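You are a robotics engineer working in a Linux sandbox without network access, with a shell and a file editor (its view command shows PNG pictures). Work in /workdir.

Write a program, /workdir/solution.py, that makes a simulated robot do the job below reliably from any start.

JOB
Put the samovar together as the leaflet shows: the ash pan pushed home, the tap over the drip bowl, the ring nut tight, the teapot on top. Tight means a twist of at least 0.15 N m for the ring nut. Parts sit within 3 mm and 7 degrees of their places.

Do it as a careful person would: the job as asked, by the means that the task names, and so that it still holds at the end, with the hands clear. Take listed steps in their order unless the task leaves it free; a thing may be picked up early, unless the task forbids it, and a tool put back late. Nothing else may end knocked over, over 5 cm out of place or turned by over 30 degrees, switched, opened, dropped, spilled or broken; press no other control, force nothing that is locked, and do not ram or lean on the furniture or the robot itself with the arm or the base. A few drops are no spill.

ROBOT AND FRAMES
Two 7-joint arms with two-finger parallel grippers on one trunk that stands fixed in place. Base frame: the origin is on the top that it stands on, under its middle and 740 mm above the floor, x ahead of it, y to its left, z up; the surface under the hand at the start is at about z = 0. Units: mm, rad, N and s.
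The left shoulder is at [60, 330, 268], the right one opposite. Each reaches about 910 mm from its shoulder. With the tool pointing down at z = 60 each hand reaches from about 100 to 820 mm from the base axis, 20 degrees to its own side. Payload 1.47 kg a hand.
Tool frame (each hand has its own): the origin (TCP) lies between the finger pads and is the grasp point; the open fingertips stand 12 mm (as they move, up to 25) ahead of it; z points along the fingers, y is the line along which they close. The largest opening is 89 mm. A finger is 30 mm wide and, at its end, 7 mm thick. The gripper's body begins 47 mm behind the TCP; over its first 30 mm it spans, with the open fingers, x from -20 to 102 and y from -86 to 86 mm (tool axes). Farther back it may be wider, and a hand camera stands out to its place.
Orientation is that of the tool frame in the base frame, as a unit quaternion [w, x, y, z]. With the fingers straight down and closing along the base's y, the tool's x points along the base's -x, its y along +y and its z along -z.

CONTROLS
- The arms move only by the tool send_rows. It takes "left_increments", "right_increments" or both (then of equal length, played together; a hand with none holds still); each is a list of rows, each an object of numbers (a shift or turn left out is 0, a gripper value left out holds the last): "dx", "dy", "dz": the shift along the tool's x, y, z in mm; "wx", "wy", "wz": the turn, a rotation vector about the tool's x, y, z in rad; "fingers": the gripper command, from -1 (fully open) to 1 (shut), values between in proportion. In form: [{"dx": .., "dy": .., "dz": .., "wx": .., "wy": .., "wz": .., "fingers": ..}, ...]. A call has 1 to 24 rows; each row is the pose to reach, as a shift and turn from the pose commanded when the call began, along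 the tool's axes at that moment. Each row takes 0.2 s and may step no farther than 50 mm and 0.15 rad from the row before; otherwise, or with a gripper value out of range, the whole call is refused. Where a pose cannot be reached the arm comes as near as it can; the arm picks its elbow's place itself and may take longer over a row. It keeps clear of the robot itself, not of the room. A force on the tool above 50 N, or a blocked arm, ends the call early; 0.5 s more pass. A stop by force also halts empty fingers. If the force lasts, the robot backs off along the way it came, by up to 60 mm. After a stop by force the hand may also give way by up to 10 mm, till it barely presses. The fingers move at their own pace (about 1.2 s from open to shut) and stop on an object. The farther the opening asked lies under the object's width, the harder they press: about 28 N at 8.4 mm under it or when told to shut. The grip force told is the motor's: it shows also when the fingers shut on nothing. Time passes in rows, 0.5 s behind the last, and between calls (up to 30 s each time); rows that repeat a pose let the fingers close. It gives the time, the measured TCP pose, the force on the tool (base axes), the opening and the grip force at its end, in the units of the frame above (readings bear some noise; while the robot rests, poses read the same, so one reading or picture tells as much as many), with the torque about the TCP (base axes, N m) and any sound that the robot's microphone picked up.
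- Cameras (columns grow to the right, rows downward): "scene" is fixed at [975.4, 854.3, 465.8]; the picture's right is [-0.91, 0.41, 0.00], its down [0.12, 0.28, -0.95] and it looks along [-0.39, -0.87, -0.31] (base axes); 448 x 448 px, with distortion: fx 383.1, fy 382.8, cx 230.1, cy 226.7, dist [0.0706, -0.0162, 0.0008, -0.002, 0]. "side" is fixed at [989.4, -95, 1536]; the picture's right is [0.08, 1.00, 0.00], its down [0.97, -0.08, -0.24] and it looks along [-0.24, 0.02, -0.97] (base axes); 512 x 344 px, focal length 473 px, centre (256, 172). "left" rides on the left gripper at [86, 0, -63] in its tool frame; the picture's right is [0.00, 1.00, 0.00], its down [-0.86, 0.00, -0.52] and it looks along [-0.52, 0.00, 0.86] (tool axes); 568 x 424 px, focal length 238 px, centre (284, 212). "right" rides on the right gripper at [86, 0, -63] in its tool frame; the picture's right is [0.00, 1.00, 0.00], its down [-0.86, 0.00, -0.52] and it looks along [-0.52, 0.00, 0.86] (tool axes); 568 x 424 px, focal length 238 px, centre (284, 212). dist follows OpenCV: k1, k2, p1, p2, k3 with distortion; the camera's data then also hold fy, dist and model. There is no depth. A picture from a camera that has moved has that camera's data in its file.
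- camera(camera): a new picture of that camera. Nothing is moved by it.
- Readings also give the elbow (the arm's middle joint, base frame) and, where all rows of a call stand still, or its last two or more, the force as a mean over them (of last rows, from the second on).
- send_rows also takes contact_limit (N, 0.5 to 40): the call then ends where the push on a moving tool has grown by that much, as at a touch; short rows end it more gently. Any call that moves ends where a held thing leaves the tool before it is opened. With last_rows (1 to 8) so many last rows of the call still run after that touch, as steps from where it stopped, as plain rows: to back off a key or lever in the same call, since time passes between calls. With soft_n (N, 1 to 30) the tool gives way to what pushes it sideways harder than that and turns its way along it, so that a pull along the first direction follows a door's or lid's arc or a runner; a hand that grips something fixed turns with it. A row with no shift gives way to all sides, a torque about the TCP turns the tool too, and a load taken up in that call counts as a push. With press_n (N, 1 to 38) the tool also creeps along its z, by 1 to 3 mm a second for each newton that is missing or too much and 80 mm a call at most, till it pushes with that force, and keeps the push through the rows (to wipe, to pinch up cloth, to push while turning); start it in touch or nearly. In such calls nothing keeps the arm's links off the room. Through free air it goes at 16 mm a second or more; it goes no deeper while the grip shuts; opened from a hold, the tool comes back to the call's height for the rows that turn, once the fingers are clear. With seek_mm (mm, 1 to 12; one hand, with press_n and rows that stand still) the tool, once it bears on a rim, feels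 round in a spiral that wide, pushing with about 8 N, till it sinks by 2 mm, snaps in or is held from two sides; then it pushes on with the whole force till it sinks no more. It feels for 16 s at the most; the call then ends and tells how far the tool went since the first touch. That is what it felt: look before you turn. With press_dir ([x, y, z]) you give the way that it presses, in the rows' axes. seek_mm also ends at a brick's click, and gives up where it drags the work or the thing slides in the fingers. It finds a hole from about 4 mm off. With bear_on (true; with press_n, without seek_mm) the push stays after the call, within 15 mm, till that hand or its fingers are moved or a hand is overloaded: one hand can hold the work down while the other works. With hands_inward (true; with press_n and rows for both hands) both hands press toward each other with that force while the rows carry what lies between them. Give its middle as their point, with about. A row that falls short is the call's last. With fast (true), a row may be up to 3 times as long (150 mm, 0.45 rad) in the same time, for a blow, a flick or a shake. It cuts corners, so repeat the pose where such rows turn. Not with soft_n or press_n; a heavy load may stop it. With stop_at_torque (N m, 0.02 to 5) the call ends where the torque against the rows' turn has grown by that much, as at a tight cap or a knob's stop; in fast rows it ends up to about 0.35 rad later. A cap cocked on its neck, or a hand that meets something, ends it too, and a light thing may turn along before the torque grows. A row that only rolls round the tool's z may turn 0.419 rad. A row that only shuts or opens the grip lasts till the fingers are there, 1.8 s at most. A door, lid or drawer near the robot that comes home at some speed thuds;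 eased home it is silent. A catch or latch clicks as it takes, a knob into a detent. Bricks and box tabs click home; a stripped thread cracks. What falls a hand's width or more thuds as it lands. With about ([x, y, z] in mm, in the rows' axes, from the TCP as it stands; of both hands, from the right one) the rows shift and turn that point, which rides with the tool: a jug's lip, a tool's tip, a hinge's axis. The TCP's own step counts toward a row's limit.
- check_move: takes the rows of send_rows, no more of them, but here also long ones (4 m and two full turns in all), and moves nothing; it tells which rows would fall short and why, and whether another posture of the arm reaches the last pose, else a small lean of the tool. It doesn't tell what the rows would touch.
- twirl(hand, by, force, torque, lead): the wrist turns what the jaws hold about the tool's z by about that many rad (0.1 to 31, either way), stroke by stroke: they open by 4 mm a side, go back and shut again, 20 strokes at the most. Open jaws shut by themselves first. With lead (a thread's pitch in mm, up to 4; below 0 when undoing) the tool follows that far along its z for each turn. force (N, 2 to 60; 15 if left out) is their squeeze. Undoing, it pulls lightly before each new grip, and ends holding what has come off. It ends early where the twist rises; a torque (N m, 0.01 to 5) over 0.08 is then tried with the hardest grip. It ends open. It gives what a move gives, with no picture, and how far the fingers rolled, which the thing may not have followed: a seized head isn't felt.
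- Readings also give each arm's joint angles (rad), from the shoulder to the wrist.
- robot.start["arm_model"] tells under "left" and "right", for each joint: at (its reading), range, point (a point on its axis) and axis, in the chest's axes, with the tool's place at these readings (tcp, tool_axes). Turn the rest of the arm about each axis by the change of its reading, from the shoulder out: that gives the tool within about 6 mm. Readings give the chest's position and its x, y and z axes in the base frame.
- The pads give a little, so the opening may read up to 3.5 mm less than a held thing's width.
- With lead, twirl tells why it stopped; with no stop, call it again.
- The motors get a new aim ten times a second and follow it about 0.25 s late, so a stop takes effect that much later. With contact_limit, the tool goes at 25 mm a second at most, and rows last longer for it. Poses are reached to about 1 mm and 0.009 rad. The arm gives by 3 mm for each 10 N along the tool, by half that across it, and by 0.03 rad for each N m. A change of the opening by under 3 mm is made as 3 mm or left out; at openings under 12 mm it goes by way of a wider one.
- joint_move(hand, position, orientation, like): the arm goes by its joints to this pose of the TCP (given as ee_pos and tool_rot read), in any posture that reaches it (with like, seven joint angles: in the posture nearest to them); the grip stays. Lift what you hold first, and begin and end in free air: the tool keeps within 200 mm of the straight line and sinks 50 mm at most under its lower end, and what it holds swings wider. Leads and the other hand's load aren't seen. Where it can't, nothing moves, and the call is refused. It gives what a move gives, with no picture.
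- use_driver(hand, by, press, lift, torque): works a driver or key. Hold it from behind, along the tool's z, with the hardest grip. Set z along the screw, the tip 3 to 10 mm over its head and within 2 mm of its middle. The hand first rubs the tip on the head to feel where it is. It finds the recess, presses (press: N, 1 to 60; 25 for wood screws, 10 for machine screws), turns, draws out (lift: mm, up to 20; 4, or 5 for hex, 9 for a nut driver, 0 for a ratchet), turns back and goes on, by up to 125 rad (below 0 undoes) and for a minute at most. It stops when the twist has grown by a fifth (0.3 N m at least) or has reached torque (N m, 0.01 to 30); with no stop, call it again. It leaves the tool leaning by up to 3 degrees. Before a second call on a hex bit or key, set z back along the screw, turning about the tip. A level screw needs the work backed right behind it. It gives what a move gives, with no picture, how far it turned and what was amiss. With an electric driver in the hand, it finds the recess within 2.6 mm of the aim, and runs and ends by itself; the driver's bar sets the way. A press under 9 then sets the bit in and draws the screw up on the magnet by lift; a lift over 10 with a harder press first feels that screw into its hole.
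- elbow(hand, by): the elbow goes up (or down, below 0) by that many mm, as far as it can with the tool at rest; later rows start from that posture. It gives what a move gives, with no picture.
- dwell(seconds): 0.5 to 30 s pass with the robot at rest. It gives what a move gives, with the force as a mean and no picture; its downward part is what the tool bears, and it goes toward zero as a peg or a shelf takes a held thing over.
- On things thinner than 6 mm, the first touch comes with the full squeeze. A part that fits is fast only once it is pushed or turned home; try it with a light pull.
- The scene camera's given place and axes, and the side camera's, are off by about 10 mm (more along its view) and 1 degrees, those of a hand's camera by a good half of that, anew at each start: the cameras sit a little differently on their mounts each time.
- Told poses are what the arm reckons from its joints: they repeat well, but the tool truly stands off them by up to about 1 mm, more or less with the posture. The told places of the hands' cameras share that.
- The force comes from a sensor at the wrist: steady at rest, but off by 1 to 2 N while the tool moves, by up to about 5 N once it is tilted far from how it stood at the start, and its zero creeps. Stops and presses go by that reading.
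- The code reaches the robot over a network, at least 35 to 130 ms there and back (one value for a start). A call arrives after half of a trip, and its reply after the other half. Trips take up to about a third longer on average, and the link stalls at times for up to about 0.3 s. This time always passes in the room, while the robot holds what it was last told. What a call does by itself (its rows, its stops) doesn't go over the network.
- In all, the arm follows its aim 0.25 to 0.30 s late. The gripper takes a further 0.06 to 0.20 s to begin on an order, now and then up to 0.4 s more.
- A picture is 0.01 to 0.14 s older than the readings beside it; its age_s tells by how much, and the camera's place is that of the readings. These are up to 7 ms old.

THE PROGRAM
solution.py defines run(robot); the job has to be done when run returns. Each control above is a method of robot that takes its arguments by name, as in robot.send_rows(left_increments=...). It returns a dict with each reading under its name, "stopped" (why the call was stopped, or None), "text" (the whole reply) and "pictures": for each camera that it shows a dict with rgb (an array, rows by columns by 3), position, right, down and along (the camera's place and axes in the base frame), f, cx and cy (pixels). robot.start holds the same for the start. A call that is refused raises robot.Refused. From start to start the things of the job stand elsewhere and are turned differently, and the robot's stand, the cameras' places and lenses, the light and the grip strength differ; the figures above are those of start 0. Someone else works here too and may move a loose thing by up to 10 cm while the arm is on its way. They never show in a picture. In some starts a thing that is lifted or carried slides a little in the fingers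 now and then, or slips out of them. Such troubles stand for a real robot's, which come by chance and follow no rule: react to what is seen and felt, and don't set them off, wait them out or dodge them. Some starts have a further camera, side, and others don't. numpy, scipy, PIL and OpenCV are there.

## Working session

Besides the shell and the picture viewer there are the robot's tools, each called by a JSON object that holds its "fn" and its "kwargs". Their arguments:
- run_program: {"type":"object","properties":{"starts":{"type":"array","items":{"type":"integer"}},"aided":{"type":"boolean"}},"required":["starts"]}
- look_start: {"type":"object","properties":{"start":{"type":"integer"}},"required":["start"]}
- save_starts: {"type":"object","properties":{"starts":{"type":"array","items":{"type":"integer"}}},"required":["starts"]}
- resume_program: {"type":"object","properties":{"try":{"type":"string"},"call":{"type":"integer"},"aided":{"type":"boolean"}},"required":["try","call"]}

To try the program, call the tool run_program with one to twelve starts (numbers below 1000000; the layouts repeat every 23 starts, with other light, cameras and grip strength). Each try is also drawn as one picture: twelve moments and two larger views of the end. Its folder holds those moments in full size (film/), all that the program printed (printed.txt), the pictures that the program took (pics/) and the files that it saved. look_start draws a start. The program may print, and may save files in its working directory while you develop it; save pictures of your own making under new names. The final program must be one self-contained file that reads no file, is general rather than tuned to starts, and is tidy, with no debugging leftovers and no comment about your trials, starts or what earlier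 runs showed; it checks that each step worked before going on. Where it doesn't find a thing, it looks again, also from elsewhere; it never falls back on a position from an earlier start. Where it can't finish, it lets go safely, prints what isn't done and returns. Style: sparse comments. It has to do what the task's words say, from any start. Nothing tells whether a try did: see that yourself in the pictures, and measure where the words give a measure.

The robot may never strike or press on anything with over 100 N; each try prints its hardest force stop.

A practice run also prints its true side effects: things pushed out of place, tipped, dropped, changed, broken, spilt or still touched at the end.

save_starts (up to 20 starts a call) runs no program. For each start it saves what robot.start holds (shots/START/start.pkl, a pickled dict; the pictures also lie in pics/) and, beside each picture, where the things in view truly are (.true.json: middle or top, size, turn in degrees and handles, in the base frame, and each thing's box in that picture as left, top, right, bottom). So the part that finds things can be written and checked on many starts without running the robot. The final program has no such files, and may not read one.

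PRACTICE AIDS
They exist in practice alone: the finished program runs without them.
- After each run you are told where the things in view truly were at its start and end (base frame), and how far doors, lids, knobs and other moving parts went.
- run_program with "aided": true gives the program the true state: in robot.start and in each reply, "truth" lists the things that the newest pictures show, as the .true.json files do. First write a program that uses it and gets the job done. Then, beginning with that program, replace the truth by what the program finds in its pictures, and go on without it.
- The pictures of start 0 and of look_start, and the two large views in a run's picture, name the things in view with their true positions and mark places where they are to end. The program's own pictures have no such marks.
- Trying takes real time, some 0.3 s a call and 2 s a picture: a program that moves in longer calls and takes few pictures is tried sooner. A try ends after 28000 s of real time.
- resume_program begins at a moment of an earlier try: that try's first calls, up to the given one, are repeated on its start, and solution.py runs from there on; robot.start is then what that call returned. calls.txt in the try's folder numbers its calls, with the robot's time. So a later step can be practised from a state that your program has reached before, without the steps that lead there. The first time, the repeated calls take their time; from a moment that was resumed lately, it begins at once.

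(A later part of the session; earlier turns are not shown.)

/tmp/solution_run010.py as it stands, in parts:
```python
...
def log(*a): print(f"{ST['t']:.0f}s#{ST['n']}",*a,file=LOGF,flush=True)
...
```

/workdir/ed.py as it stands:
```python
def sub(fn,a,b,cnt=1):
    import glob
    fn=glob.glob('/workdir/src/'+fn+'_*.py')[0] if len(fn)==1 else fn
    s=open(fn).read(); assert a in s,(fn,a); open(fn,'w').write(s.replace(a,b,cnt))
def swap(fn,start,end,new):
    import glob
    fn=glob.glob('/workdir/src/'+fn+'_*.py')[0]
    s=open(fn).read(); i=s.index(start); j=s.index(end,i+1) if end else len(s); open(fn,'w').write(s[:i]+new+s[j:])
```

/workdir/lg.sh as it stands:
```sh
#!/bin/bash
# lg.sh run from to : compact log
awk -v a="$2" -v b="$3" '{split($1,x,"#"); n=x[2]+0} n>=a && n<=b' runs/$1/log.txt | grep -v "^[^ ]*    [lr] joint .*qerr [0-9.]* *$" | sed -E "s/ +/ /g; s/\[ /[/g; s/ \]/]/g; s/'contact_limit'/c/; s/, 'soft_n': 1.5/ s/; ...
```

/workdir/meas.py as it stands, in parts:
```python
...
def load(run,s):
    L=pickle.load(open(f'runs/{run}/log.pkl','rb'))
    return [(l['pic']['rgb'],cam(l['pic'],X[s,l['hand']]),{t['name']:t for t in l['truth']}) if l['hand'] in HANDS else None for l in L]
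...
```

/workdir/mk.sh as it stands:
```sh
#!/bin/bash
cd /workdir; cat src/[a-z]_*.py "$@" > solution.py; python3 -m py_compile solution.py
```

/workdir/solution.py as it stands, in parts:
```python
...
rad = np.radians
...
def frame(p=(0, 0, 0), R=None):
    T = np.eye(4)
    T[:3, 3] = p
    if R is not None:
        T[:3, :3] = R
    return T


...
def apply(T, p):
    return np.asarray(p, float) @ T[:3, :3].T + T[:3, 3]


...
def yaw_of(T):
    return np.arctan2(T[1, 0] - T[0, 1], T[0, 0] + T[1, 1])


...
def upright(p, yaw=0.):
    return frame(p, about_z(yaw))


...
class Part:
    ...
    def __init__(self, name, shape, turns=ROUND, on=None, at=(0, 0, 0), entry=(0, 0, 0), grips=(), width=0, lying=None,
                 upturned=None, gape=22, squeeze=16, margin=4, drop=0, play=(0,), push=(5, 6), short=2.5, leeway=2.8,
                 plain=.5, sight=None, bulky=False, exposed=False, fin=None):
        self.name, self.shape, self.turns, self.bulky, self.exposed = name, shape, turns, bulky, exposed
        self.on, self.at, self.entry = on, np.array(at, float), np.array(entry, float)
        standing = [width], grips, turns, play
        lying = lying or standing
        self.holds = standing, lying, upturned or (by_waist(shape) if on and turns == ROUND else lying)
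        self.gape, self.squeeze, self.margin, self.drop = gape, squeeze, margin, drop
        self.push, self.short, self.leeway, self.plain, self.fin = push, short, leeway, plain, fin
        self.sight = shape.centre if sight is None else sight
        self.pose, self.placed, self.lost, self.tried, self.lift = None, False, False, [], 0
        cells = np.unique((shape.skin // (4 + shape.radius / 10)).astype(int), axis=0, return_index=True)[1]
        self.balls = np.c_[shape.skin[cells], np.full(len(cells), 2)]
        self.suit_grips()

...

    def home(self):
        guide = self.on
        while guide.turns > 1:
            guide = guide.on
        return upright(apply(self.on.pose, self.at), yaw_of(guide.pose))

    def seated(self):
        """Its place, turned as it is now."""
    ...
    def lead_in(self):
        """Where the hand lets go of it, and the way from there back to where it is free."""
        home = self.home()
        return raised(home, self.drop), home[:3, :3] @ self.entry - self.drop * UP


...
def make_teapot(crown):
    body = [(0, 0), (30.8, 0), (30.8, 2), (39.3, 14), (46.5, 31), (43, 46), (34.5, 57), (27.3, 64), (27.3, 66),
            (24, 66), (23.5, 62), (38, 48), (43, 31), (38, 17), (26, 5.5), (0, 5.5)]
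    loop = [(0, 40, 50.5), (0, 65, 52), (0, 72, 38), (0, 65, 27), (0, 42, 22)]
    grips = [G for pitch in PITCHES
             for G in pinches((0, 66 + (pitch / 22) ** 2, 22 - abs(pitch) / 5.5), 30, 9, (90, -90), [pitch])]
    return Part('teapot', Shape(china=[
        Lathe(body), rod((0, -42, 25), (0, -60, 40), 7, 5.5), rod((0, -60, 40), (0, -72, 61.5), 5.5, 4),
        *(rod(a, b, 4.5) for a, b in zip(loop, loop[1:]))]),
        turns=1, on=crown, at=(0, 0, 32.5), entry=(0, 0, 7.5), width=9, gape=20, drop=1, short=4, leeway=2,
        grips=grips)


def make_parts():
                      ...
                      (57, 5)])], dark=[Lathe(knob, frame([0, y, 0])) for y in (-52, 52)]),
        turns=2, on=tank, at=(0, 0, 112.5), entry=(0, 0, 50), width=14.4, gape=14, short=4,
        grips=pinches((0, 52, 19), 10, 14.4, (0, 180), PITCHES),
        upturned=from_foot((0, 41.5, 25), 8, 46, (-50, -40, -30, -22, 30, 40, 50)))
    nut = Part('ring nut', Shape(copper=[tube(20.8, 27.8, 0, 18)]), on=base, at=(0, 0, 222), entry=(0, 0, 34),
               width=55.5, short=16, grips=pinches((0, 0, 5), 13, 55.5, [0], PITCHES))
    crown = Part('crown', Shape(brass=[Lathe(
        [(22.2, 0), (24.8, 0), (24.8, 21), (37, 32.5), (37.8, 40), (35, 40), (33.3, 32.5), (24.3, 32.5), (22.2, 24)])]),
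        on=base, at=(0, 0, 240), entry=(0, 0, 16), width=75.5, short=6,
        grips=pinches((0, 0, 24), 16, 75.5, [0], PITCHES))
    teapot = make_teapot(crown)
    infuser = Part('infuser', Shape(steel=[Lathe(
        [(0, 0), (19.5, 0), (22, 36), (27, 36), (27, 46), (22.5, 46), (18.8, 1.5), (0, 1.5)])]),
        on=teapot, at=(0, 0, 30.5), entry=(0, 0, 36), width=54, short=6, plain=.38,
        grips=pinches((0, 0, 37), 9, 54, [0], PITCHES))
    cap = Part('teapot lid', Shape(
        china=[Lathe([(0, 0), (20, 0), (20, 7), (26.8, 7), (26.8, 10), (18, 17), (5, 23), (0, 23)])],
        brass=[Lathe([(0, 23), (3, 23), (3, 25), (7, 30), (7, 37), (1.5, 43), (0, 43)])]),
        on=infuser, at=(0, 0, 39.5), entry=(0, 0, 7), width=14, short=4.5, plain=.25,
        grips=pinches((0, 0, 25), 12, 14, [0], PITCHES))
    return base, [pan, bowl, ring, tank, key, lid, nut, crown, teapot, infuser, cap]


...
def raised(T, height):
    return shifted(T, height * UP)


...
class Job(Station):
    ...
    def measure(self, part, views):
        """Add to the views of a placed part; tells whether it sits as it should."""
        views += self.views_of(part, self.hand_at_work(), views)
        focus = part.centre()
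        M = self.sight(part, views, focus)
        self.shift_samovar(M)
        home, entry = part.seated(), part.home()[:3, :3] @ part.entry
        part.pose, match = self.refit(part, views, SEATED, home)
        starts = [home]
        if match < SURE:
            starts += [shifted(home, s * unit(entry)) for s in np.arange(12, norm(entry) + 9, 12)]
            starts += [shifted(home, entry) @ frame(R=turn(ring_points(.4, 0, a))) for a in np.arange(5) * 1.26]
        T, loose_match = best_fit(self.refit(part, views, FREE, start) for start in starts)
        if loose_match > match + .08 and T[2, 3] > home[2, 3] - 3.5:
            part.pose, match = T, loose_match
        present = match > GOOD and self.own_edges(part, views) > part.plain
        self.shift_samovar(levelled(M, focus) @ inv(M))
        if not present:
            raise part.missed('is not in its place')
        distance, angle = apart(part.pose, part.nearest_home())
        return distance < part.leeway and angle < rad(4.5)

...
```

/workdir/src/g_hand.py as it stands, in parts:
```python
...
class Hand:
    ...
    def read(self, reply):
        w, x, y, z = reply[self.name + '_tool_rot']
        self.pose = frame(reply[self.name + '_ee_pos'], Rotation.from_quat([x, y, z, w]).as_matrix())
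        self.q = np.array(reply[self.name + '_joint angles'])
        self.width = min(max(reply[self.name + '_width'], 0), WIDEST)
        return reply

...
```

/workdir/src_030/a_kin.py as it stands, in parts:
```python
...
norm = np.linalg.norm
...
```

```bash
cd /workdir; for f in runs/0{20,21,22,30}_*/log.txt; do echo -n "$(basename $(dirname $f)) "; grep -E "REL (crown|teapot|infuser|teapot lid) " $f | sed -E 's/^[^ ]* REL //; s/ +/ /g; s/yaw [-0-9.]* tilt [0-9.]*//' | tr '\n' ' '; grep "MEASURED teapot [TF]" $f | sed -E 's/^[^ ]* +MEASURED teapot//; s/ +/ /g; s/ang.*true/ true/; s/\] [0-9]+ err.*/]/' | tr '\n' ';'; echo; done; python3 - <<'EOF'
import json,glob
f=sorted(glob.glob('/workdir/shots/0/pics/*.true.json'))[0]
d=json.load(open(f))
for t in (d if isinstance(d,list) else d.get('things',d)):
    if 'teapot' in t['name'] or 'crown' in t['name'] or 'base' in t['name']: print(t)
EOF
```

```text
020_start5018 crown [ 0.2 1. 240. ]  teapot [ 1.2 2. 272. ]  infuser [ 2.2 2. 302. ]  teapot lid [ 3.2 1. 341.5]   True [ 1.3 0.6 -0.2]  true [ 1. 1. -0.5];
020_start5021 crown [ 0.2 1. 240. ]  teapot [ 1.2 2. 272. ]  infuser [ 1.2 1. 302. ]  teapot lid [ 0.2 0. 341.5]   True [ 0.9 0. -0.2]  true [ 1. 1. -0.5];
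020_start5025 crown [ 0.2 0. 240. ]  teapot [ 0.2 1. 272. ]  infuser [ -0.8 0. 302. ]  teapot lid [ -0.8 0. 341.5]   True [-0.1 0.4 -0.4]  true [-0. 1. -0.5];
020_start5026 crown [ 0.2 0. 240. ]  teapot [ 0.2 2. 272. ]  infuser [ 0.2 2. 302. ]  teapot lid [ 0.2 2. 341.5]   True [ 0.1 0.8 -0. ]  true [ 0. 2. -0.5];
020_start5027 crown [ -0.8 0. 240. ]  teapot [ -0.8 2. 272. ]  infuser [ -0.8 1. 302. ]  teapot lid [ -0.8 2. 341.5]   True [-0.1 1. -0.4]  true [ 0. 2. -0.5];
020_start5030 crown [ 0.2 0. 240. ]  teapot [ 1.2 1. 272. ]  infuser [ 0.2 1. 302. ]  teapot lid [ 1.2 1. 341.5]   False [ 1.9 1.1 -0.1]  true [ 2. 2. -0.5]; False [1.9 1. 0.1]  true [ 2. 2. -0.5]; True [ 0.8 -0. -0.1]  true [-0. 1. -0.5];
020_start5031 crown [ 0.2 0. 240. ]  teapot [ -0.8 2. 272. ]  infuser [ 0.2 1. 302. ]  teapot lid [ -0.8 1. 341.5]   False [ 2.7 1.2 -0.4]  true [ 2. 2. -0.5]; False [2.8 0.8 0.1]  true [ 2. 2. -0.5]; True [-0.3 1. -0.5]  true [-1. 2. -0.5];
020_start5035 crown [ 1.2 0. 240. ]  teapot [ 1.2 1. 272. ]  infuser [ 1.2 1. 302. ]  teapot lid [ 1.2 1. 341.5]   True [ 0.5 0.1 -0.6]  true [ 0. 1. -0.5];
021_start6003 crown [ -0.8 1. 240. ]  teapot [ 0.2 1. 272. ]  infuser [ 0.2 1. 302. ]  teapot lid [ 0.2 2. 341.5]   True [ 0.6 0.8 -0.1]  true [ 0. 2. -0.5];
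021_start6008 crown [ -31.8 -398. 0. ]  teapot [-70.8 186. 0. ]  infuser [177.2 280. 0. ]  teapot lid [165.2 396. 0.5]  
021_start6011 crown [ -0.8 0. 240. ]  teapot [ -0.8 1. 272. ]  infuser [ -0.8 0. 302. ]  teapot lid [ 0.2 -1. 341.5]   True [ 0.3 0.3 -0.4]  true [ 0. 1. -0.5];
021_start6012 crown [ -0.8 0. 240. ]  teapot [ 0.2 3. 272. ]  infuser [ 0.2 2. 302. ]  teapot lid [ -0.8 3. 341.5]   True [ 0.1 1.4 -0.3]  true [ 1. 3. -0.5];
021_start6017 crown [ -1.2 0. 240. ]  teapot [ -1.9 2.2 272. ]  infuser [ -1.9 2.2 302. ]  teapot lid [ -2.8 3.3 341.5]   True [-0.2 1.7 -0.2]  true [-0.7 2.1 -0.5];
021_start6018 crown [ 1.2 -1. 240. ]  teapot [ 1.2 1. 272. ]  infuser [ 0.2 0. 302. ]  teapot lid [ 0.2 0. 341.5]   True [0.1 0.8 0.1]  true [ 0. 2. -0.5];
021_start6021 crown [ 0. 1.2 240. ]  teapot [ -1.1 3.1 272. ]  infuser [ 34. -100.8 46. ]  teapot lid [-230.9 -191.1 0.5]   True [-0. 1.4 -0.1]  true [-1.2 1.9 -0.5];
021_start6022 crown [ -1.2 -0. 240. ]  teapot [ -1.4 0.9 272. ]  infuser [ -1.4 0.9 302. ]  teapot lid [ -1.4 0.9 341.5]   False [-0.2 2.5 -0.3]  true [ 0.6 3.1 -0.5]; False [ 0.1 3.1 -0.2]  true [ 0.6 3.1 -0.5]; True [-0.5 1.2 -0.4]  true [-0.1 1. -0.5];
022_start6008 crown [ -0.8 0. 240. ]  teapot [ 0.2 2. 272. ]  infuser [ 0.2 1. 302. ]  teapot lid [ 1.2 0. 341.5]   True [ 1.1 0.5 -0.3]  true [ 1. 2. -0.5];
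022_start6021 crown [317.3 304.2 0. ]  teapot [ 15.8 -205.4 0. ]  infuser [-116.2 -163.3 0. ]  teapot lid [-234.2 -186.3 0.5]  
022_start7016 crown [ -0.8 -1.8 240. ]  teapot [ 0.2 0.3 272. ]  infuser [ -0.8 -0.8 302. ]  teapot lid [ 0.2 0.3 341.5]   True [ 1.4 0.1 -0.3]  true [ 1. 2. -0.5];
022_start7018 crown [ 0.2 1. 240. ]  teapot [ 0.2 3. 272. ]  infuser [ 1.2 2. 302. ]  teapot lid [ 1.2 1. 341.5]   True [ 0.5 1.2 -0.5]  true [-0. 2. -0.5];
022_start7019 crown [ 1.2 1. 240. ]  teapot [ 1.2 2. 272. ]  infuser [ 0.2 2. 302. ]  teapot lid [ 1.2 2. 341.5]   False [ 1.2 2.7 -0. ]  true [ 0. 3. -0.5]; False [0.7 2. 0. ]  true [ 0. 3. -0.5]; True [ 0.2 1.1 -0.2]  true [ 0. 1. -0.5];
022_start7021 crown [ 1.2 2. 240. ]  teapot [ 1.2 3. 272. ]  infuser [ 1.2 2. 302. ]  teapot lid [ 2.2 2. 341.5]   False [ 1.6 1.2 -0.4]  true [ 1. 2. -0.5]; False [ 1.3 1.4 -0.5]  true [ 1. 2. -0.5]; True [ 0.4 0.2 -0.1]  true [-0. 1. -0.5];
022_start7022 crown [ 1.2 1. 240. ]  teapot [ 1.2 2. 272. ]  infuser [ 1.2 2. 302. ]  teapot lid [ 1.2 3. 341.5]   True [0.5 1. 0.1]  true [ 0. 1. -0.5];
022_start7025 crown [ -1.8 0. 240. ]  teapot [ -1.8 1. 272. ]  infuser [ -1.8 0. 302. ]  teapot lid [ -1.8 1. 341.5]   False [ 0.5 2. -0.1]  true [ 0. 3. -0.5]; False [ 0.2 2. -0.1]  true [ 0. 3. -0.5]; True [ 0.4 0.4 -0.2]  true [ 0. 1. -0.5];
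030_start8004 crown [ 0.2 1. 240. ]  teapot [ 1.2 2. 272. ]  infuser [ 0.2 2. 302. ]  teapot lid [ 0.2 3. 341.5]   True [ 0.9 0.9 -0.7]  true [-0. 3. -0.5];
030_start8005 crown [ 0.2 0. 240. ]  teapot [ -0.8 0. 272. ]  infuser [ -0.8 -1. 302. ]  teapot lid [ -1.8 -2. 341.5]   True [-0.2 0.9 -0.6]  true [-1. 1. -0.5];
030_start8009 crown [ 1.2 0. 240. ]  teapot [ 2.2 2. 272. ]  infuser [ 2.2 1. 302. ]  teapot lid [ 2.2 2. 341.5]   True [ 1. 1.1 -0.5]  true [ 1. 2. -0.5];
030_start8013 crown [ -0.8 0. 240. ]  teapot [ 0.2 3. 272. ]  infuser [ -0.8 2. 302. ]  teapot lid [ -0.8 2. 341.5]   True [ 0.9 1. -0.8]  true [ 1. 3. -0.5];
030_start8014 crown [ 0.2 0. 240. ]  teapot [ 0.2 2. 272. ]  infuser [ 0.2 2. 302. ]  teapot lid [ 0.2 3. 341.5]   True [ 0.6 1.4 -0.2]  true [ 0. 2. -0.5];
030_start8017 crown [ 0.2 -1. 240. ]  teapot [ -0.8 2. 272. ]  infuser [ -0.8 1. 302. ]  teapot lid [ -0.8 1. 341.5]   False [-0.3 2.1 -0.4]  true [-1. 3. -0.5]; True [ 0. 1.8 -0.3]  true [-1. 3. -0.5];
030_start8020 crown [ 0.2 0.3 240. ]  teapot [ 0.2 2.3 272. ]  infuser [ 0.2 1.3 302. ]  teapot lid [ 0.2 1.3 341.5]   True [-0.2 1.4 -0.3]  true [-0. 2. -0.5];
030_start8029 crown [ 0.2 1.5 240. ]  teapot [ 1.3 3.4 272. ]  infuser [ 1.3 2.4 302. ]  teapot lid [ 1.3 2.4 341.5]   True [-0.1 1.6 0.1]  true [ 1.1 2. -0.5];
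{'name': 'samovar base', 'centre': [592.0, -75.0, 140.0], 'size': [140.0, 195.0, 256.0], 'yaw': 90.0, 'tilt': 0, 'foot_top_z': [12.0, 268.0], 'box': [50, 211, 211, 373]}
{'name': 'samovar crown', 'centre': [511.0, -458.0, 32.0], 'size': [76.0, 76.0, 40.0], 'yaw': 16.0, 'tilt': 0, 'foot_top_z': [12.0, 52.0]}
{'name': 'small teapot', 'centre': [432.0, 124.0, 45.0], 'size': [152.0, 92.0, 66.0], 'yaw': -89.0, 'tilt': 0, 'foot_top_z': [12.0, 78.0], 'box': [220, 158, 317, 214]}
{'name': 'teapot lid', 'centre': [621.0, 184.0, 34.0], 'size': [54.0, 54.0, 43.0], 'yaw': -75.0, 'tilt': 0, 'foot_top_z': [12.0, 55.0], 'box': [288, 254, 314, 278]}
```

```bash
cd /workdir; for r in 030_start8004 030_start8005 030_start8009; do n=$(grep -n " mount teapot (" runs/$r/log.txt | head -1 | sed -E 's/.*#([0-9]+).*/\1/'); m=$(grep -n " mount infuser (" runs/$r/log.txt | head -1 | sed -E 's/.*#([0-9]+).*/\1/'); echo == $r; ./lg.sh $r $((n+8)) $m 170; done
```

```text
== 030_start8004
739s#363 r [-0.6 -0. 34.8] {c: 8} at [433. 58.5 93.9] F [0.6 0.2 -0.1] w 28.9 0.1 
741s#364 r [1. -0.3 35.1] {c: 6} at [432.1 59.9 59.1] F [0.4 0.1 -0.1] w 28.9 0.0 
743s#365 r [0 0 0] at [432.3 59.7 59.1] F [1.3 0.6 -0.2] w 8.9 28.2 
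744s#366 r [-0.1 -0. -15.] at [432.2 59.5 73.9] F [0.6 0.2 -2.4] w 8.9 27.9 
746s#367 r [-0.3 -0.1 -45.] at [432. 59.9 119.6] F [0.5 0. -2.3] w 8.9 27.6 
746s#368 held teapot 110 [430.9 126.7 71.7] err [-0.1 2.7 -0.3] tilt 0.1/1 yaw 0.6 
746s#368 insert right 
756s#371 r [-0.1 -0.2 -0.] {c: 8} at [551.3 -7. 361.7] F [0.5 0.2 -2.4] w 8.9 27.4 
756s#372 held teapot 111 [548.8 -73.3 313.9] err [-1.2 -2.2 -0.1] tilt 0.3/0 yaw -0.8 
756s#372 sight m=0.00 [0. 0. 0.] yaw 0.0 err [-0.4 0.7 -0.1] tilt 0.1/0
759s#373 r [0.3 0.8 13.7] {c: 8} at [550.4 -7. 348.4] F [0.3 0.1 -2.4] w 8.9 27.9 
759s#374 held teapot 112 [550.3 -73. 300.2] err [-0.8 -2.1 0.2] tilt 0.2/1 yaw 0.6 
759s#374 sight m=0.00 [0. 0. 0.] yaw 0.0 err [-0.4 0.7 -0.1] tilt 0.1/0
759s#374 feed right 
763s#375 r [0.3 -0.6 5.4] {c: 5} at [551.6 -7.4 343.] F [0.6 0.1 -2.4] w 8.9 28.1 
765s#376 r [0.1 -0. 10.1] {c: 5 s} at [550.6 -7.4 332.5] F [0.5 0. -2.2] w 8.9 27.5 
767s#377 r [0 0 0] at [550.7 -7.4 332.4] F [0.5 -0.1 -0.2] w 19.6 0.1 
768s#378 r [-0. 0. -25.] at [550.6 -7.6 357.3] F [0.6 0.2 -0.3] w 19.6 0.1 
770s#379 r [-0.1 0. -45.] at [551.2 -8.6 402.4] F [0.6 0.2 -0.4] w 19.6 0.1 
770s#379 measure teapot 
773s#383 sight m=0.47 [-0.6 0.1 -0.] yaw -0.0 err [-1.1 0.8 -0.1] tilt 0.1/0
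773s#383 fit teapot [113, 114] m=0.53 [549.8 -72.4 283.7] err [-0.2 -1.3 -0.3] tilt 0.1/0 yaw 0.1
773s#383 fit teapot [113, 114] m=0.55 [549.2 -72.1 282.7] err [-0.3 -1.1 -1.3] tilt 0.8/0 yaw 0.0
773s#383 MEASURED teapot True [0.9 0.9 -0.7] ang 0.4 true [-0. 3. -0.5] 0 err [-0.2 -1.3 -0.3] tilt 0.1/0 yaw 0.1
773s#383 mount infuser 
773s#383 take infuser 
== 030_start8005
764s#397 settle teapot [122, 123, 124] m=0.57 [428.2 -26.6 12.] err [-0.8 0.4 0.] tilt 0.0/0 yaw -0.0
764s#397 fit teapot [124] m=0.61 [428.5 -26.2 9.6] err [-0.6 0.5 -2.4] tilt 0.5/0 yaw -0.4
764s#397 grasp teapot right 
767s#398 r [0.7 0. 35.1] {c: 8} at [424.9 -82.1 93.1] F [0.4 -0.1 -0.6] w 28.9 0.1 
769s#399 r [0.3 0.5 34.8] {c: 6} at [425. -90.2 59.] F [0.5 -0.1 -0.7] w 28.9 0.0 
771s#400 r [0 0 0] at [424.9 -90.3 58.9] F [0.5 -0.1 -0.5] w 8.9 27.8 
772s#401 r [-3.9 -0. -14.5] at [424.6 -90.8 74.3] F [0.6 -0.3 -3.] w 8.9 27.0 
774s#402 r [-11.7 -0.1 -43.5] at [424.8 -90.3 119.3] F [0.6 -0.4 -2.8] w 8.9 27.7 
774s#403 held teapot 125 [428.5 -26.3 70.3] err [-0.4 0.6 -1.7] tilt 0.2/0 yaw -0.3 
774s#403 insert right 
786s#407 r [-0.1 0.3 1.] {c: 8} at [548.6 -61.5 360.2] F [0.3 -0.6 -2.5] w 8.9 27.7 
786s#408 held teapot 126 [550.1 -126.8 311.4] err [0.1 -1.4 -2.6] tilt 0.7/0 yaw -1.0 
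786s#408 sight m=0.19 [0. 0. 0.] yaw 0.0 err [-0.1 0.2 -2.] tilt 0.1/0
789s#409 r [2.8 0.7 12.2] {c: 8} at [548.2 -60.8 347.5] F [0.4 -0.5 -2.6] w 8.9 27.9 
789s#410 held teapot 127 [550.2 -125.1 297.8] err [0.3 -1.2 -2.2] tilt 0.2/1 yaw -0.1 
789s#410 sight m=0.36 [-0.3 -1. -0.] yaw -0.0 err [-0.4 -0.9 -2.] tilt 0.1/0
789s#410 feed right 
793s#411 r [2.8 0.2 4.4] {c: 5} at [547.8 -62.3 343.] F [0.5 -0.5 -2.4] w 8.9 27.5 
795s#412 r [2.6 -0. 9.5] {c: 5 s} at [548.2 -62.6 332.9] F [0.5 -0.5 -2.4] w 8.9 27.9 
796s#413 r [0 0 0] at [548.2 -62.6 332.8] F [0.7 -0.4 -0.4] w 19.2 0.0 
798s#414 r [0. 0. -25.] at [548.5 -69.1 357.1] F [0.5 -0.4 -0.6] w 19.2 0.2 
799s#415 r [0. 0.1 -45.] at [548.9 -81.2 401.] F [0.6 -0.5 -0.6] w 19.2 0.1 
799s#415 measure teapot 
803s#419 sight m=0.53 [0.3 -1.1 -0.] yaw -0.0 err [0.2 -1.9 -2.] tilt 0.1/0
803s#419 fit teapot [128, 129] m=0.58 [550. -126. 281.9] err [1. -2. -2.1] tilt 0.0/0 yaw -0.5
803s#419 fit teapot [128, 129] m=0.59 [550.1 -126.3 281.3] err [1. -2.1 -2.7] tilt 0.4/0 yaw -0.5
803s#419 MEASURED teapot True [-0.2 0.9 -0.6] ang 0.1 true [-1. 1. -0.5] 0 err [1. -2. -2.1] tilt 0.0/0 yaw -0.5
803s#419 mount infuser 
803s#419 take infuser 
803s#419 inspect infuser right 
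== 030_start8009
673s#325 l [-0.3 0.3 35.] {c: 8} at [479.7 424.9 93.7] F [-0.3 -0.4 0.3] w 28.8 0.0 
676s#326 l [0.3 -0.2 34.9] {c: 6} at [479.8 425. 59.2] F [-0.2 -0.4 0.2] w 28.8 0.1 
677s#327 l [0 0 0] at [479.9 425. 59.2] F [0.4 -0.2 0.2] w 8.8 27.9 
679s#328 l [-0.1 0.1 -15.] at [479.8 424.8 74.] F [-0.1 -0.8 -1.9] w 8.8 28.1 
680s#329 l [-0.2 0.2 -45.] at [479.6 424.9 119.3] F [0.1 -0.5 -2.4] w 8.8 28.2 
680s#330 held teapot 102 [479.2 359.5 70.9] err [0.2 -2.2 -1.1] tilt 1.2/0 yaw 0.6 
680s#330 insert left 
690s#333 l [1.2 -0.6 0.6] {c: 8} at [553.1 238.7 359.2] F [-0.1 -0.2 -1.9] w 8.8 28.5 
690s#334 held teapot 103 [551.5 172. 312.3] err [-0.4 -2.9 -0.7] tilt 0.3/1 yaw 0.2 
690s#334 sight m=0.00 [0. 0. 0.] yaw 0.0 err [-0.2 -1.5 -0.5] tilt 0.1/0
693s#335 l [-1.5 1.5 12.4] {c: 8} at [550.9 239.7 347.4] F [0. -0.3 -2.] w 8.8 27.6 
693s#336 held teapot 104 [550. 173.1 300.7] err [-0.2 -2.8 -0.3] tilt 0.3/1 yaw 0.5 
693s#336 sight m=0.00 [0. 0. 0.] yaw 0.0 err [-0.2 -1.5 -0.5] tilt 0.1/0
693s#336 feed left 
696s#337 l [-0.3 -0.8 6.] {c: 5} at [552.1 240.1 341.3] F [0. -0.3 -2.] w 8.8 27.1 
699s#338 l [-0.1 -0. 9.4] {c: 5 s} at [552.2 240.4 331.3] F [-0.2 -0.4 -1.9] w 8.8 27.8 
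700s#339 l [0 0 0] at [552.1 240. 331.7] F [0. -0.4 -0.1] w 19.6 0.0 
702s#340 l [-0. -0.1 -25.] at [551.7 240. 356.4] F [0. -0.2 -0.1] w 19.6 0.0 
703s#341 l [-0. -0.2 -45.] at [552.5 240.7 401.8] F [-0.2 -0.5 0.] w 19.6 0.0 
703s#341 measure teapot 
706s#345 sight m=0.46 [-0.2 -0.5 -0.] yaw -0.1 err [-0.4 -2. -0.5] tilt 0.1/0
706s#345 fit teapot [105, 106] m=0.57 [551.6 174.1 283.5] err [-0.4 -2.9 -0.5] tilt 0.1/0 yaw 0.3
706s#345 fit teapot [105, 106] m=0.58 [551.4 174.4 283.] err [-0.4 -2.9 -1.] tilt 0.6/0 yaw 0.3
706s#345 MEASURED teapot True [1. 1.1 -0.5] ang 0.3 true [1. 2. -0.5] 0 err [-0.4 -2.9 -0.5] tilt 0.1/0 yaw 0.3
706s#345 mount infuser 
706s#345 take infuser 
706s#345 inspect infuser left 
```

```bash
cd /workdir; cat > st.py <<'EOF'
import glob,re,sys,numpy as np,collections
np.set_printoptions(precision=2,suppress=True,linewidth=170)
D=collections.defaultdict(list); R=collections.defaultdict(list)
vec=lambda s:np.array([float(x) for x in s.split()])
for pat in sys.argv[1:]:
  for f in sorted(glob.glob(f'runs/{pat}_*/log.txt')):
    seen=set(); txt=open(f).read()
    for m in re.finditer(r'MEASURED (.*?) (True|False) \[(.*?)\] ang ([\d.]+) true \[(.*?)\]',txt):
        if m[1] in seen: continue
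        seen.add(m[1]); a,b=vec(m[3]),vec(m[5])
        if abs(b).max()<5: D[m[1]].append(np.r_[a,b])
    for m in re.finditer(r'REL (.*?) \[(.*?)\] yaw (\S+)',txt):
        R[m[1]].append(np.r_[vec(m[2]),float(m[3])])
for k,v in D.items():
    v=np.array(v); print(f'{k:14}',len(v),'meas',v[:,:2].mean(0),v[:,:2].std(0),'true',v[:,3:5].mean(0),v[:,3:5].std(0),'diff sd',(v[:,:2]-v[:,3:5]).std(0))
AT={'ash pan':(0,3.3,7.5),'drip bowl':(103.7,0,7.5),'sealing ring':(0,0,80),'samovar tank':(0,0,88),'tap key':(100.3,0,111),'tank lid':(0,0,200.5),'ring nut':(0,0,222),'crown':(0,0,240),'teapot':(0,.8,272),'infuser':(0,0,302),'teapot lid':(0,0,341.5)}
for k,v in R.items():
    v=np.array(v); v[:,:3]-=AT[k]; v=v[abs(v[:,:3]).max(1)<6]; d=np.linalg.norm(v[:,:2],axis=1); y=(v[:,3]+90)%180-90
    print(f'{k:14}',len(v),v[:,:3].mean(0),v[:,:3].std(0),'worst',np.sort(d)[-5:],*(['yaw',np.sort(abs(y))[-5:]] if k in('ash pan','samovar tank','tap key','tank lid','teapot') else []))
EOF
python3 st.py 017 020 021 022 030
```

```text
ash pan        40 meas [-0.34  0.42] [0.75 0.57] true [-0.25 -0.24] [0.84 0.56] diff sd [0.59 0.71]
drip bowl      40 meas [0.2  0.05] [1.16 1.01] true [0.23 0.14] [0.62 0.66] diff sd [0.94 0.92]
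sealing ring   39 meas [-0.25 -0.3 ] [0.49 0.64] true [-0.43 -0.05] [0.65 0.8 ] diff sd [0.54 0.56]
samovar tank   38 meas [ 0.26 -0.16] [0.46 0.65] true [-1.   0.2] [0.56 0.5 ] diff sd [0.57 0.66]
tap key        38 meas [-0.13  0.15] [0.55 0.72] true [-0.18 -0.05] [0.58 0.67] diff sd [0.74 0.97]
tank lid       38 meas [-0.08 -0.22] [0.47 0.52] true [-0.24 -0.22] [0.83 0.73] diff sd [0.74 0.53]
ring nut       38 meas [0.14 0.05] [0.17 0.22] true [-0.28  0.1 ] [0.48 0.45] diff sd [0.46 0.54]
crown          38 meas [ 0.48 -0.03] [0.54 0.38] true [ 0.4  -0.06] [0.77 0.73] diff sd [0.43 0.57]
teapot         38 meas [0.53 0.95] [0.74 0.81] true [0.35 1.85] [0.76 0.88] diff sd [0.55 0.5 ]
infuser        37 meas [-0.36  0.12] [0.45 0.39] true [-0.24 -0.44] [0.62 0.6 ] diff sd [0.64 0.59]
teapot lid     37 meas [0.28 0.2 ] [0.77 0.81] true [0.24 0.2 ] [0.63 0.74] diff sd [0.57 0.58]
ash pan        40 [-0.23 -0.26  0.5 ] [0.91 0.56 0.  ] worst [1.66 1.8  2.06 2.2  2.2 ] yaw [0. 0. 0. 0. 1.]
drip bowl      40 [0.42 0.04 0.5 ] [0.58 0.6  0.  ] worst [1.5  1.5  1.8  1.8  1.86]
sealing ring   39 [-0.16 -0.12  0.  ] [0.82 0.72 0.  ] worst [1.28 1.56 1.71 1.8  2.06]
samovar tank   38 [-0.79  0.05  0.  ] [0.62 0.55 0.  ] worst [1.81 1.9  1.9  1.9  1.9 ] yaw [2. 2. 2. 2. 4.]
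tap key        38 [-0.96  0.38  0.  ] [0.78 1.85 0.  ] worst [3.4  3.4  4.04 4.31 5.02] yaw [3. 4. 4. 5. 9.]
tank lid       38 [-0.21  0.34 -0.5 ] [0.79 0.62 0.  ] worst [1.39 1.49 1.8  2.06 2.06] yaw [2. 2. 2. 3. 3.]
ring nut       38 [-0.31  0.13  0.  ] [0.48 0.41 0.  ] worst [1.02 1.02 1.17 1.2  1.21]
crown          38 [-0.05  0.28  0.  ] [0.82 0.73 0.  ] worst [1.56 1.66 1.8  1.97 2.33]
teapot         38 [0.23 1.03 0.  ] [1.05 0.89 0.  ] worst [2.51 2.51 2.55 2.64 2.91] yaw [2. 2. 2. 3. 3.]
infuser        37 [0.17 1.14 0.  ] [1.03 1.01 0.  ] worst [2.42 2.73 2.91 2.97 3.16]
teapot lid     37 [0.33 1.26 0.  ] [1.32 1.35 0.  ] worst [3.1  3.23 3.35 4.3  4.33]
```

```bash
cd /workdir; for f in runs/0{17,20,21,22,30}_*/log.txt; do echo -n "$(basename $(dirname $f)) "; grep -E "REL (tap key|samovar tank) " $f | sed -E 's/^[^ ]* REL //; s/ +/ /g; s/tilt [0-9.]*//; s/samovar tank \[.*\]/tank/' | tr '\n' ' '; grep -E "MEASURED (tap key|samovar tank) [TF]" $f | sed -E 's/^[^ ]* +MEASURED //; s/ +/ /g; s/samovar tank/T/; s/tap key/K/; s/\[[^]]*\] ang//; s/true.*yaw/e/; s/True/+/; s/False/-/' | tr '\n' ';'; echo; done
```

```text
017_start5015 tank yaw -1.0  tap key [ 99.7 -2. 111. ] yaw -5.0  T +  1.1 e 0.0;K +  3.5 e 0.6;
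017_start5017 tank yaw 2.0  tap key [ 98.7 4. 111. ] yaw -182.0  T +  1.6 e 0.2;K +  3.0 e -0.2;
017_start5024 tank yaw 1.0  tap key [ 99.7 1. 111. ] yaw 4.0  T +  0.3 e -0.8;K +  3.7 e 0.2;
017_start5028 tank yaw -1.0  tap key [ 99.9 -2.1 111. ] yaw -1.0  T +  0.3 e 0.4;K -  1.0 e -0.9;K +  1.1 e -1.2;
017_start5032 tank yaw 0.0  tap key [100.3 -0.4 111. ] yaw 0.0  T +  0.9 e -0.3;K +  2.3 e -0.1;
017_start5033 tank yaw -4.0  tap key [ 99.9 -5. 111. ] yaw 180.0  T -  0.2 e 0.0;T +  2.4 e 0.4;K +  0.4 e -0.7;
017_start5034 tank yaw 0.0  tap key [100.7 1. 111. ] yaw -179.0  T +  0.2 e 0.1;K +  0.6 e -0.0;
017_start5036 tank yaw 0.0  tap key [ 99.8 -0. 111. ] yaw 0.0  T +  0.7 e 0.2;K +  0.3 e 0.4;
020_start5018 tank yaw 1.0  tap key [ 98.7 2. 111. ] yaw -181.0  T +  1.1 e 0.0;K +  2.0 e 0.2;
020_start5021 tank yaw -2.0  tap key [ 99.7 -3. 111. ] yaw -182.0  T +  1.5 e 0.4;K +  0.2 e 0.4;
020_start5025 tank yaw -1.0  tap key [ 99.7 -2. 111. ] yaw 9.0  T +  0.4 e -0.5;K +  0.6 e -0.0;
020_start5026 tank yaw 1.0  tap key [ 99.7 1. 111. ] yaw 1.0  T +  0.6 e -0.3;K +  1.2 e -0.3;
020_start5027 tank yaw 1.0  tap key [ 98.7 2. 111. ] yaw -182.0  T +  1.1 e 0.3;K +  1.7 e 0.0;
020_start5030 tank yaw 1.0  tap key [ 98.7 3. 111. ] yaw -178.0  T +  1.7 e 0.2;K +  1.5 e 1.0;
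020_start5031 tank yaw 0.0  tap key [ 99.7 1. 111. ] yaw -180.0  T +  0.4 e 0.1;K +  0.8 e 1.0;
020_start5035 tank yaw 0.0  tap key [ 98.7 -1. 111. ] yaw 0.0  T +  0.3 e -0.4;K +  0.2 e 0.0;
021_start6003 tank yaw 2.0  tap key [ 98.7 3. 111. ] yaw -181.0  T +  1.2 e 0.0;T +  0.2 e -0.1;T +  0.4 e 0.3;K +  1.6 e 1.4;K -  8.3 e -2.5;K -  9.2 e -1.4;K +  0.2 e 1.6;
021_start6008 tank yaw 0.0  tap key [ 113.2 -190. 0. ] yaw -266.0  
021_start6011 tank yaw 0.0  tap key [ 99.7 1. 111. ] yaw -181.0  T +  0.2 e -0.2;T +  0.3 e -0.7;K +  3.1 e -0.4;K -  9.8 e -0.9;K -  10.3 e -0.5;K +  0.3 e 1.4;
021_start6012 tank yaw 1.0  tap key [ 99.2 2. 111. ] yaw -181.0  T +  0.3 e 0.2;T +  0.4 e -0.3;K +  0.8 e 0.5;K -  8.7 e -2.5;K -  10.3 e -0.8;K +  0.5 e 1.5;
021_start6017 tank yaw 0.0  tap key [ 99.8 -0. 111. ] yaw -2.0  T +  1.3 e -0.4;T +  0.1 e -0.5;T +  0.4 e -0.3;K +  0.5 e 0.3;K -  16.8 e 2.4;K -  10.3 e -2.2;K +  1.5 e 3.2;
021_start6018 tank yaw 1.0  tap key [101.2 1. 111. ] yaw -178.0  T +  0.3 e -0.7;T +  0.3 e -0.2;K +  1.9 e 0.4;K -  10.0 e -2.3;K -  11.4 e -1.0;K +  2.2 e 1.1;
021_start6021 tank yaw -1.0  tap key [101.1 -0.1 111. ] yaw 180.0  T +  0.2 e 0.0;T +  0.2 e 0.0;K +  1.2 e 0.5;
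021_start6022 tank yaw 0.0  tap key [ 99.2 -0.1 111. ] yaw -1.0  T +  0.3 e -0.4;T +  0.2 e 0.2;K +  1.2 e 1.1;
022_start6008 tank yaw -1.0  tap key [ 98.7 -2. 111. ] yaw -180.0  T +  0.4 e 0.6;K +  0.2 e 0.4;K +  0.8 e -0.5;
022_start6021 tank yaw 8.0  tap key [123. 221.7 0. ] yaw 150.0  
022_start7016 tank yaw 1.0  tap key [ 98.7 2. 111. ] yaw 3.0  T +  1.0 e 0.1;T +  0.4 e -0.4;K +  0.6 e 0.8;K +  2.1 e 0.0;
022_start7018 tank yaw 0.0  tap key [ 99.7 0. 111. ] yaw -180.0  T +  1.9 e -0.0;T +  0.3 e 0.3;K +  1.5 e 0.2;K +  1.0 e -0.3;
022_start7019 tank yaw 2.0  tap key [ 99.7 4. 111. ] yaw -177.0  T +  0.6 e 0.1;K +  1.3 e -0.6;K +  1.2 e -0.4;
022_start7021 tank yaw -1.0  tap key [ 98.7 0. 111. ] yaw -181.0  T +  1.5 e -0.1;T +  0.4 e -0.0;K -  10.6 e -1.2;K -  11.3 e -0.9;K +  0.3 e 1.5;K +  1.4 e -0.6;
022_start7022 tank yaw 2.0  tap key [ 98.7 3. 111. ] yaw 2.0  T +  0.4 e 0.6;K +  0.3 e 0.2;K +  0.3 e 0.2;
022_start7025 tank yaw 0.0  tap key [ 98.7 0. 111. ] yaw 0.0  T +  0.4 e 0.1;K +  0.6 e 1.0;K +  0.2 e 0.8;
030_start8004 tank yaw 0.0  tap key [ 99.7 0. 111. ] yaw -180.0  T +  1.6 e 0.5;T +  0.1 e -0.1;K +  2.2 e -0.3;K +  0.4 e -1.1;
030_start8005 tank yaw 1.0  tap key [ 98.7 1. 111. ] yaw 1.0  T +  0.2 e 0.0;K +  0.4 e 1.4;K +  0.2 e -0.1;
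030_start8009 tank yaw -1.0  tap key [ 99.7 -1. 111. ] yaw -180.0  T +  0.4 e -0.4;K +  0.7 e -0.0;K +  0.2 e -0.5;
030_start8013 tank yaw 0.0  tap key [ 98.7 0. 111. ] yaw -184.0  T +  0.5 e -0.2;K +  3.3 e 0.5;K +  3.5 e 0.5;
030_start8014 tank yaw 1.0  tap key [ 97.7 1. 111. ] yaw 1.0  T +  0.3 e -0.7;K +  0.2 e 1.8;K +  0.5 e -0.1;
030_start8017 tank yaw 0.0  tap key [ 97.7 0. 111. ] yaw -180.0  T +  0.2 e -0.0;K +  1.0 e 0.2;K +  0.7 e -0.2;
030_start8020 tank yaw -1.0  tap key [ 98.8 -0. 111. ] yaw -180.0  T +  1.1 e -0.2;T +  0.3 e 0.5;K +  2.0 e 1.4;K +  0.2 e -0.3;
030_start8029 tank yaw 0.0  tap key [ 99.8 -0. 111. ] yaw -180.0  T +  0.2 e 0.2;K +  1.5 e -0.7;K +  0.3 e -0.2;
```

```bash
cd /workdir; cp -r src src_031; python3 - <<'EOF'
from ed import *
sub('c',"plain=.5, sight=None, bulky=False, exposed=False, fin=None):","plain=.5, sight=None, bulky=False, exposed=False, fin=None, stacked=False, aim=(0, 0, 0)):")
sub('c',"        self.on, self.at, self.entry = on, np.array(at, float), np.array(entry, float)\n","        self.on, self.at, self.entry, self.stacked, self.aim = on, at, np.array(entry, float), stacked, aim\n")
sub('c','''    def home(self):
        guide = self.on
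        while guide.turns > 1:
            guide = guide.on
        return upright(apply(self.on.pose, self.at), yaw_of(guide.pose))
''','''    def home(self):
        """Its place; in a stack its play takes up half of what the part below is off."""
        guide, below = self.on, [self.on.pose] + ([self.on.home()] if self.stacked else [])
        while guide.turns > 1:
            guide = guide.on
        return upright(np.mean([apply(T, self.at) for T in below], 0), yaw_of(guide.pose))
''')
sub('c',"return raised(home, self.drop), home","return raised(home @ frame(self.aim), self.drop), home")
sub('c',"drop=1, short=4, leeway=2,\n        grips=grips)","drop=1, short=4, leeway=1.8,\n        stacked=True, aim=(-.3, -1, 0), grips=grips)")
sub('c',"width=75.5, short=6,\n","width=75.5, short=6, leeway=1.8,\n")
sub('c',"width=54, short=6, plain=.38,\n","width=54, short=6, leeway=2, plain=.38, stacked=True,\n")
sub('c',"width=14, short=4.5, plain=.25,\n","width=14, short=4.5, leeway=2.2, plain=.25, stacked=True,\n")
sub('i',"angle < rad(4.5)","angle < rad(3.5 if part.fin else 4.5)")
EOF
grep -n "\.at\b" src/*.py; ./mk.sh; awk 'length>120{print FILENAME": "FNR": "length}' solution.py; export OMP_NUM_THREADS=1 OPENBLAS_NUM_THREADS=1; sed -n 40,100p dry.py
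```

```text
src/c_parts.py:84:        self.on, self.at, self.entry, self.stacked, self.aim = on, at, np.array(entry, float), stacked, aim
src/c_parts.py:126:        return upright(np.mean([apply(T, self.at) for T in below], 0), yaw_of(guide.pose))
src/h_job.py:151:        self.stand.pose = board.pose @ frame(self.stand.at)
    if not ok[0]: OUT.append('unreach')
    s.q,s.pose=q[0],T; return True
def grip(s,w):
    p=s.load or CUR[0]; s.width=max(w,p.width-1.5) if p else w
Hand.jump,Hand.move,Hand.grip=jump,move,grip
Hand.look=lambda s:types.SimpleNamespace(eye=apply(s.pose,MOUNT[:3,3]))
Hand.twirl=Hand.resists=lambda *a:True
Job.settle=lambda s,p,v,st:(st,.6 if v else 0)
Job.refit=lambda s,p,v,give=None,start=None,**k:(p.pose if start is None else start,.6 if v else 0)
def check_load(s,h,v): h.load.pose=h.load_pose()
Job.check_load=check_load; Job.sight=lambda *a:np.eye(4); Job.own_edges=lambda *a:1
def search(s,p): p.lost=False
Job.search=search; Job.survey=lambda s:None
def wrap_(name,before=None):
    f=getattr(Job,name)
    def g(s,*a):
        if before: before(s,*a)
        try: return f(s,*a)
        except Setback as e:
            if name=='mount': OUT.append(f'<{a[0].name}: {e}>')
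            raise
        finally:
            if name in('grasp','tighten'): CUR[0]=None
            if name=='set_aside':
                p=a[0]; t=tilt_of(p.pose)
                if t<.7 or 'lid' in p.name: p.pose=upright([*p.pose[:2,3],12],yaw_of(p.pose))
                elif t<1.9:
                    ax=p.pose[:3,2]; p.pose=shifted(resting(p.shape,about_z(np.arctan2(ax[1],ax[0]))@about_y(rad(LIE[p.name])),12),p.centre()*[1,1,0])
                p.suit_grips()
    setattr(Job,name,g)
wrap_('grasp',lambda s,p,*a:CUR.__setitem__(0,p)); wrap_('tighten',lambda s,p:CUR.__setitem__(0,p)); wrap_('mount')
wrap_('set_aside',lambda s,p,w:OUT.append('M:'+p.name.split()[-1]))
_vo=Job.views_of
def views_of(s,p,*a):
    v=_vo(s,p,*a)
    if len(v)<2: OUT.append(f'views{len(v)}:{p.name}')
    return v
Job.views_of=views_of
def squared(s,t):
    n=[0]; g=Hand.back_off
    Hand.back_off=lambda h:(n.append(1),g(h))
    try: s.square_up(t)
    except Setback as e: OUT.append(f'<sq {t.name} {e}>')
    Hand.back_off=g
    if len(n)==1: OUT.append('nosq:'+t.name)
def make(seed):
    job=Job(R); 
    for h in job.hands: jump(h,h.rest)
    layout(job,seed)
    if seed>=100:
        rng=np.random.default_rng(seed)
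        for p in job.parts:
            if p.name in(('infuser','crown','drip bowl','teapot lid') if seed<200 else ('tank lid',)):
                p.pose=shifted(resting(p.shape,about_z(rng.uniform(0,6.3))@about_y(rad(126 if p.name=='teapot lid' else 180)),12),p.centre()*[1,1,0])
        if seed>=200:
            p=job.tank; R_=rests(p)[1+seed%6]; p.pose=shifted(resting(p.shape,about_z(rng.uniform(0,6.3))@R_,12),p.centre()*[1,1,0]); print('tank tilt',round(np.degrees(tilt_of(p.pose))))
    return job
def one(seed):
    job=make(seed); OUT.clear(); t=time.time(); b=job.base.pose.copy(); ok='ok'
    try:
        for p in job.parts:
```

```bash
cd /workdir; ./mk.sh devtail.py; python3 -c "print(10005%23)"
```

```text
0
```

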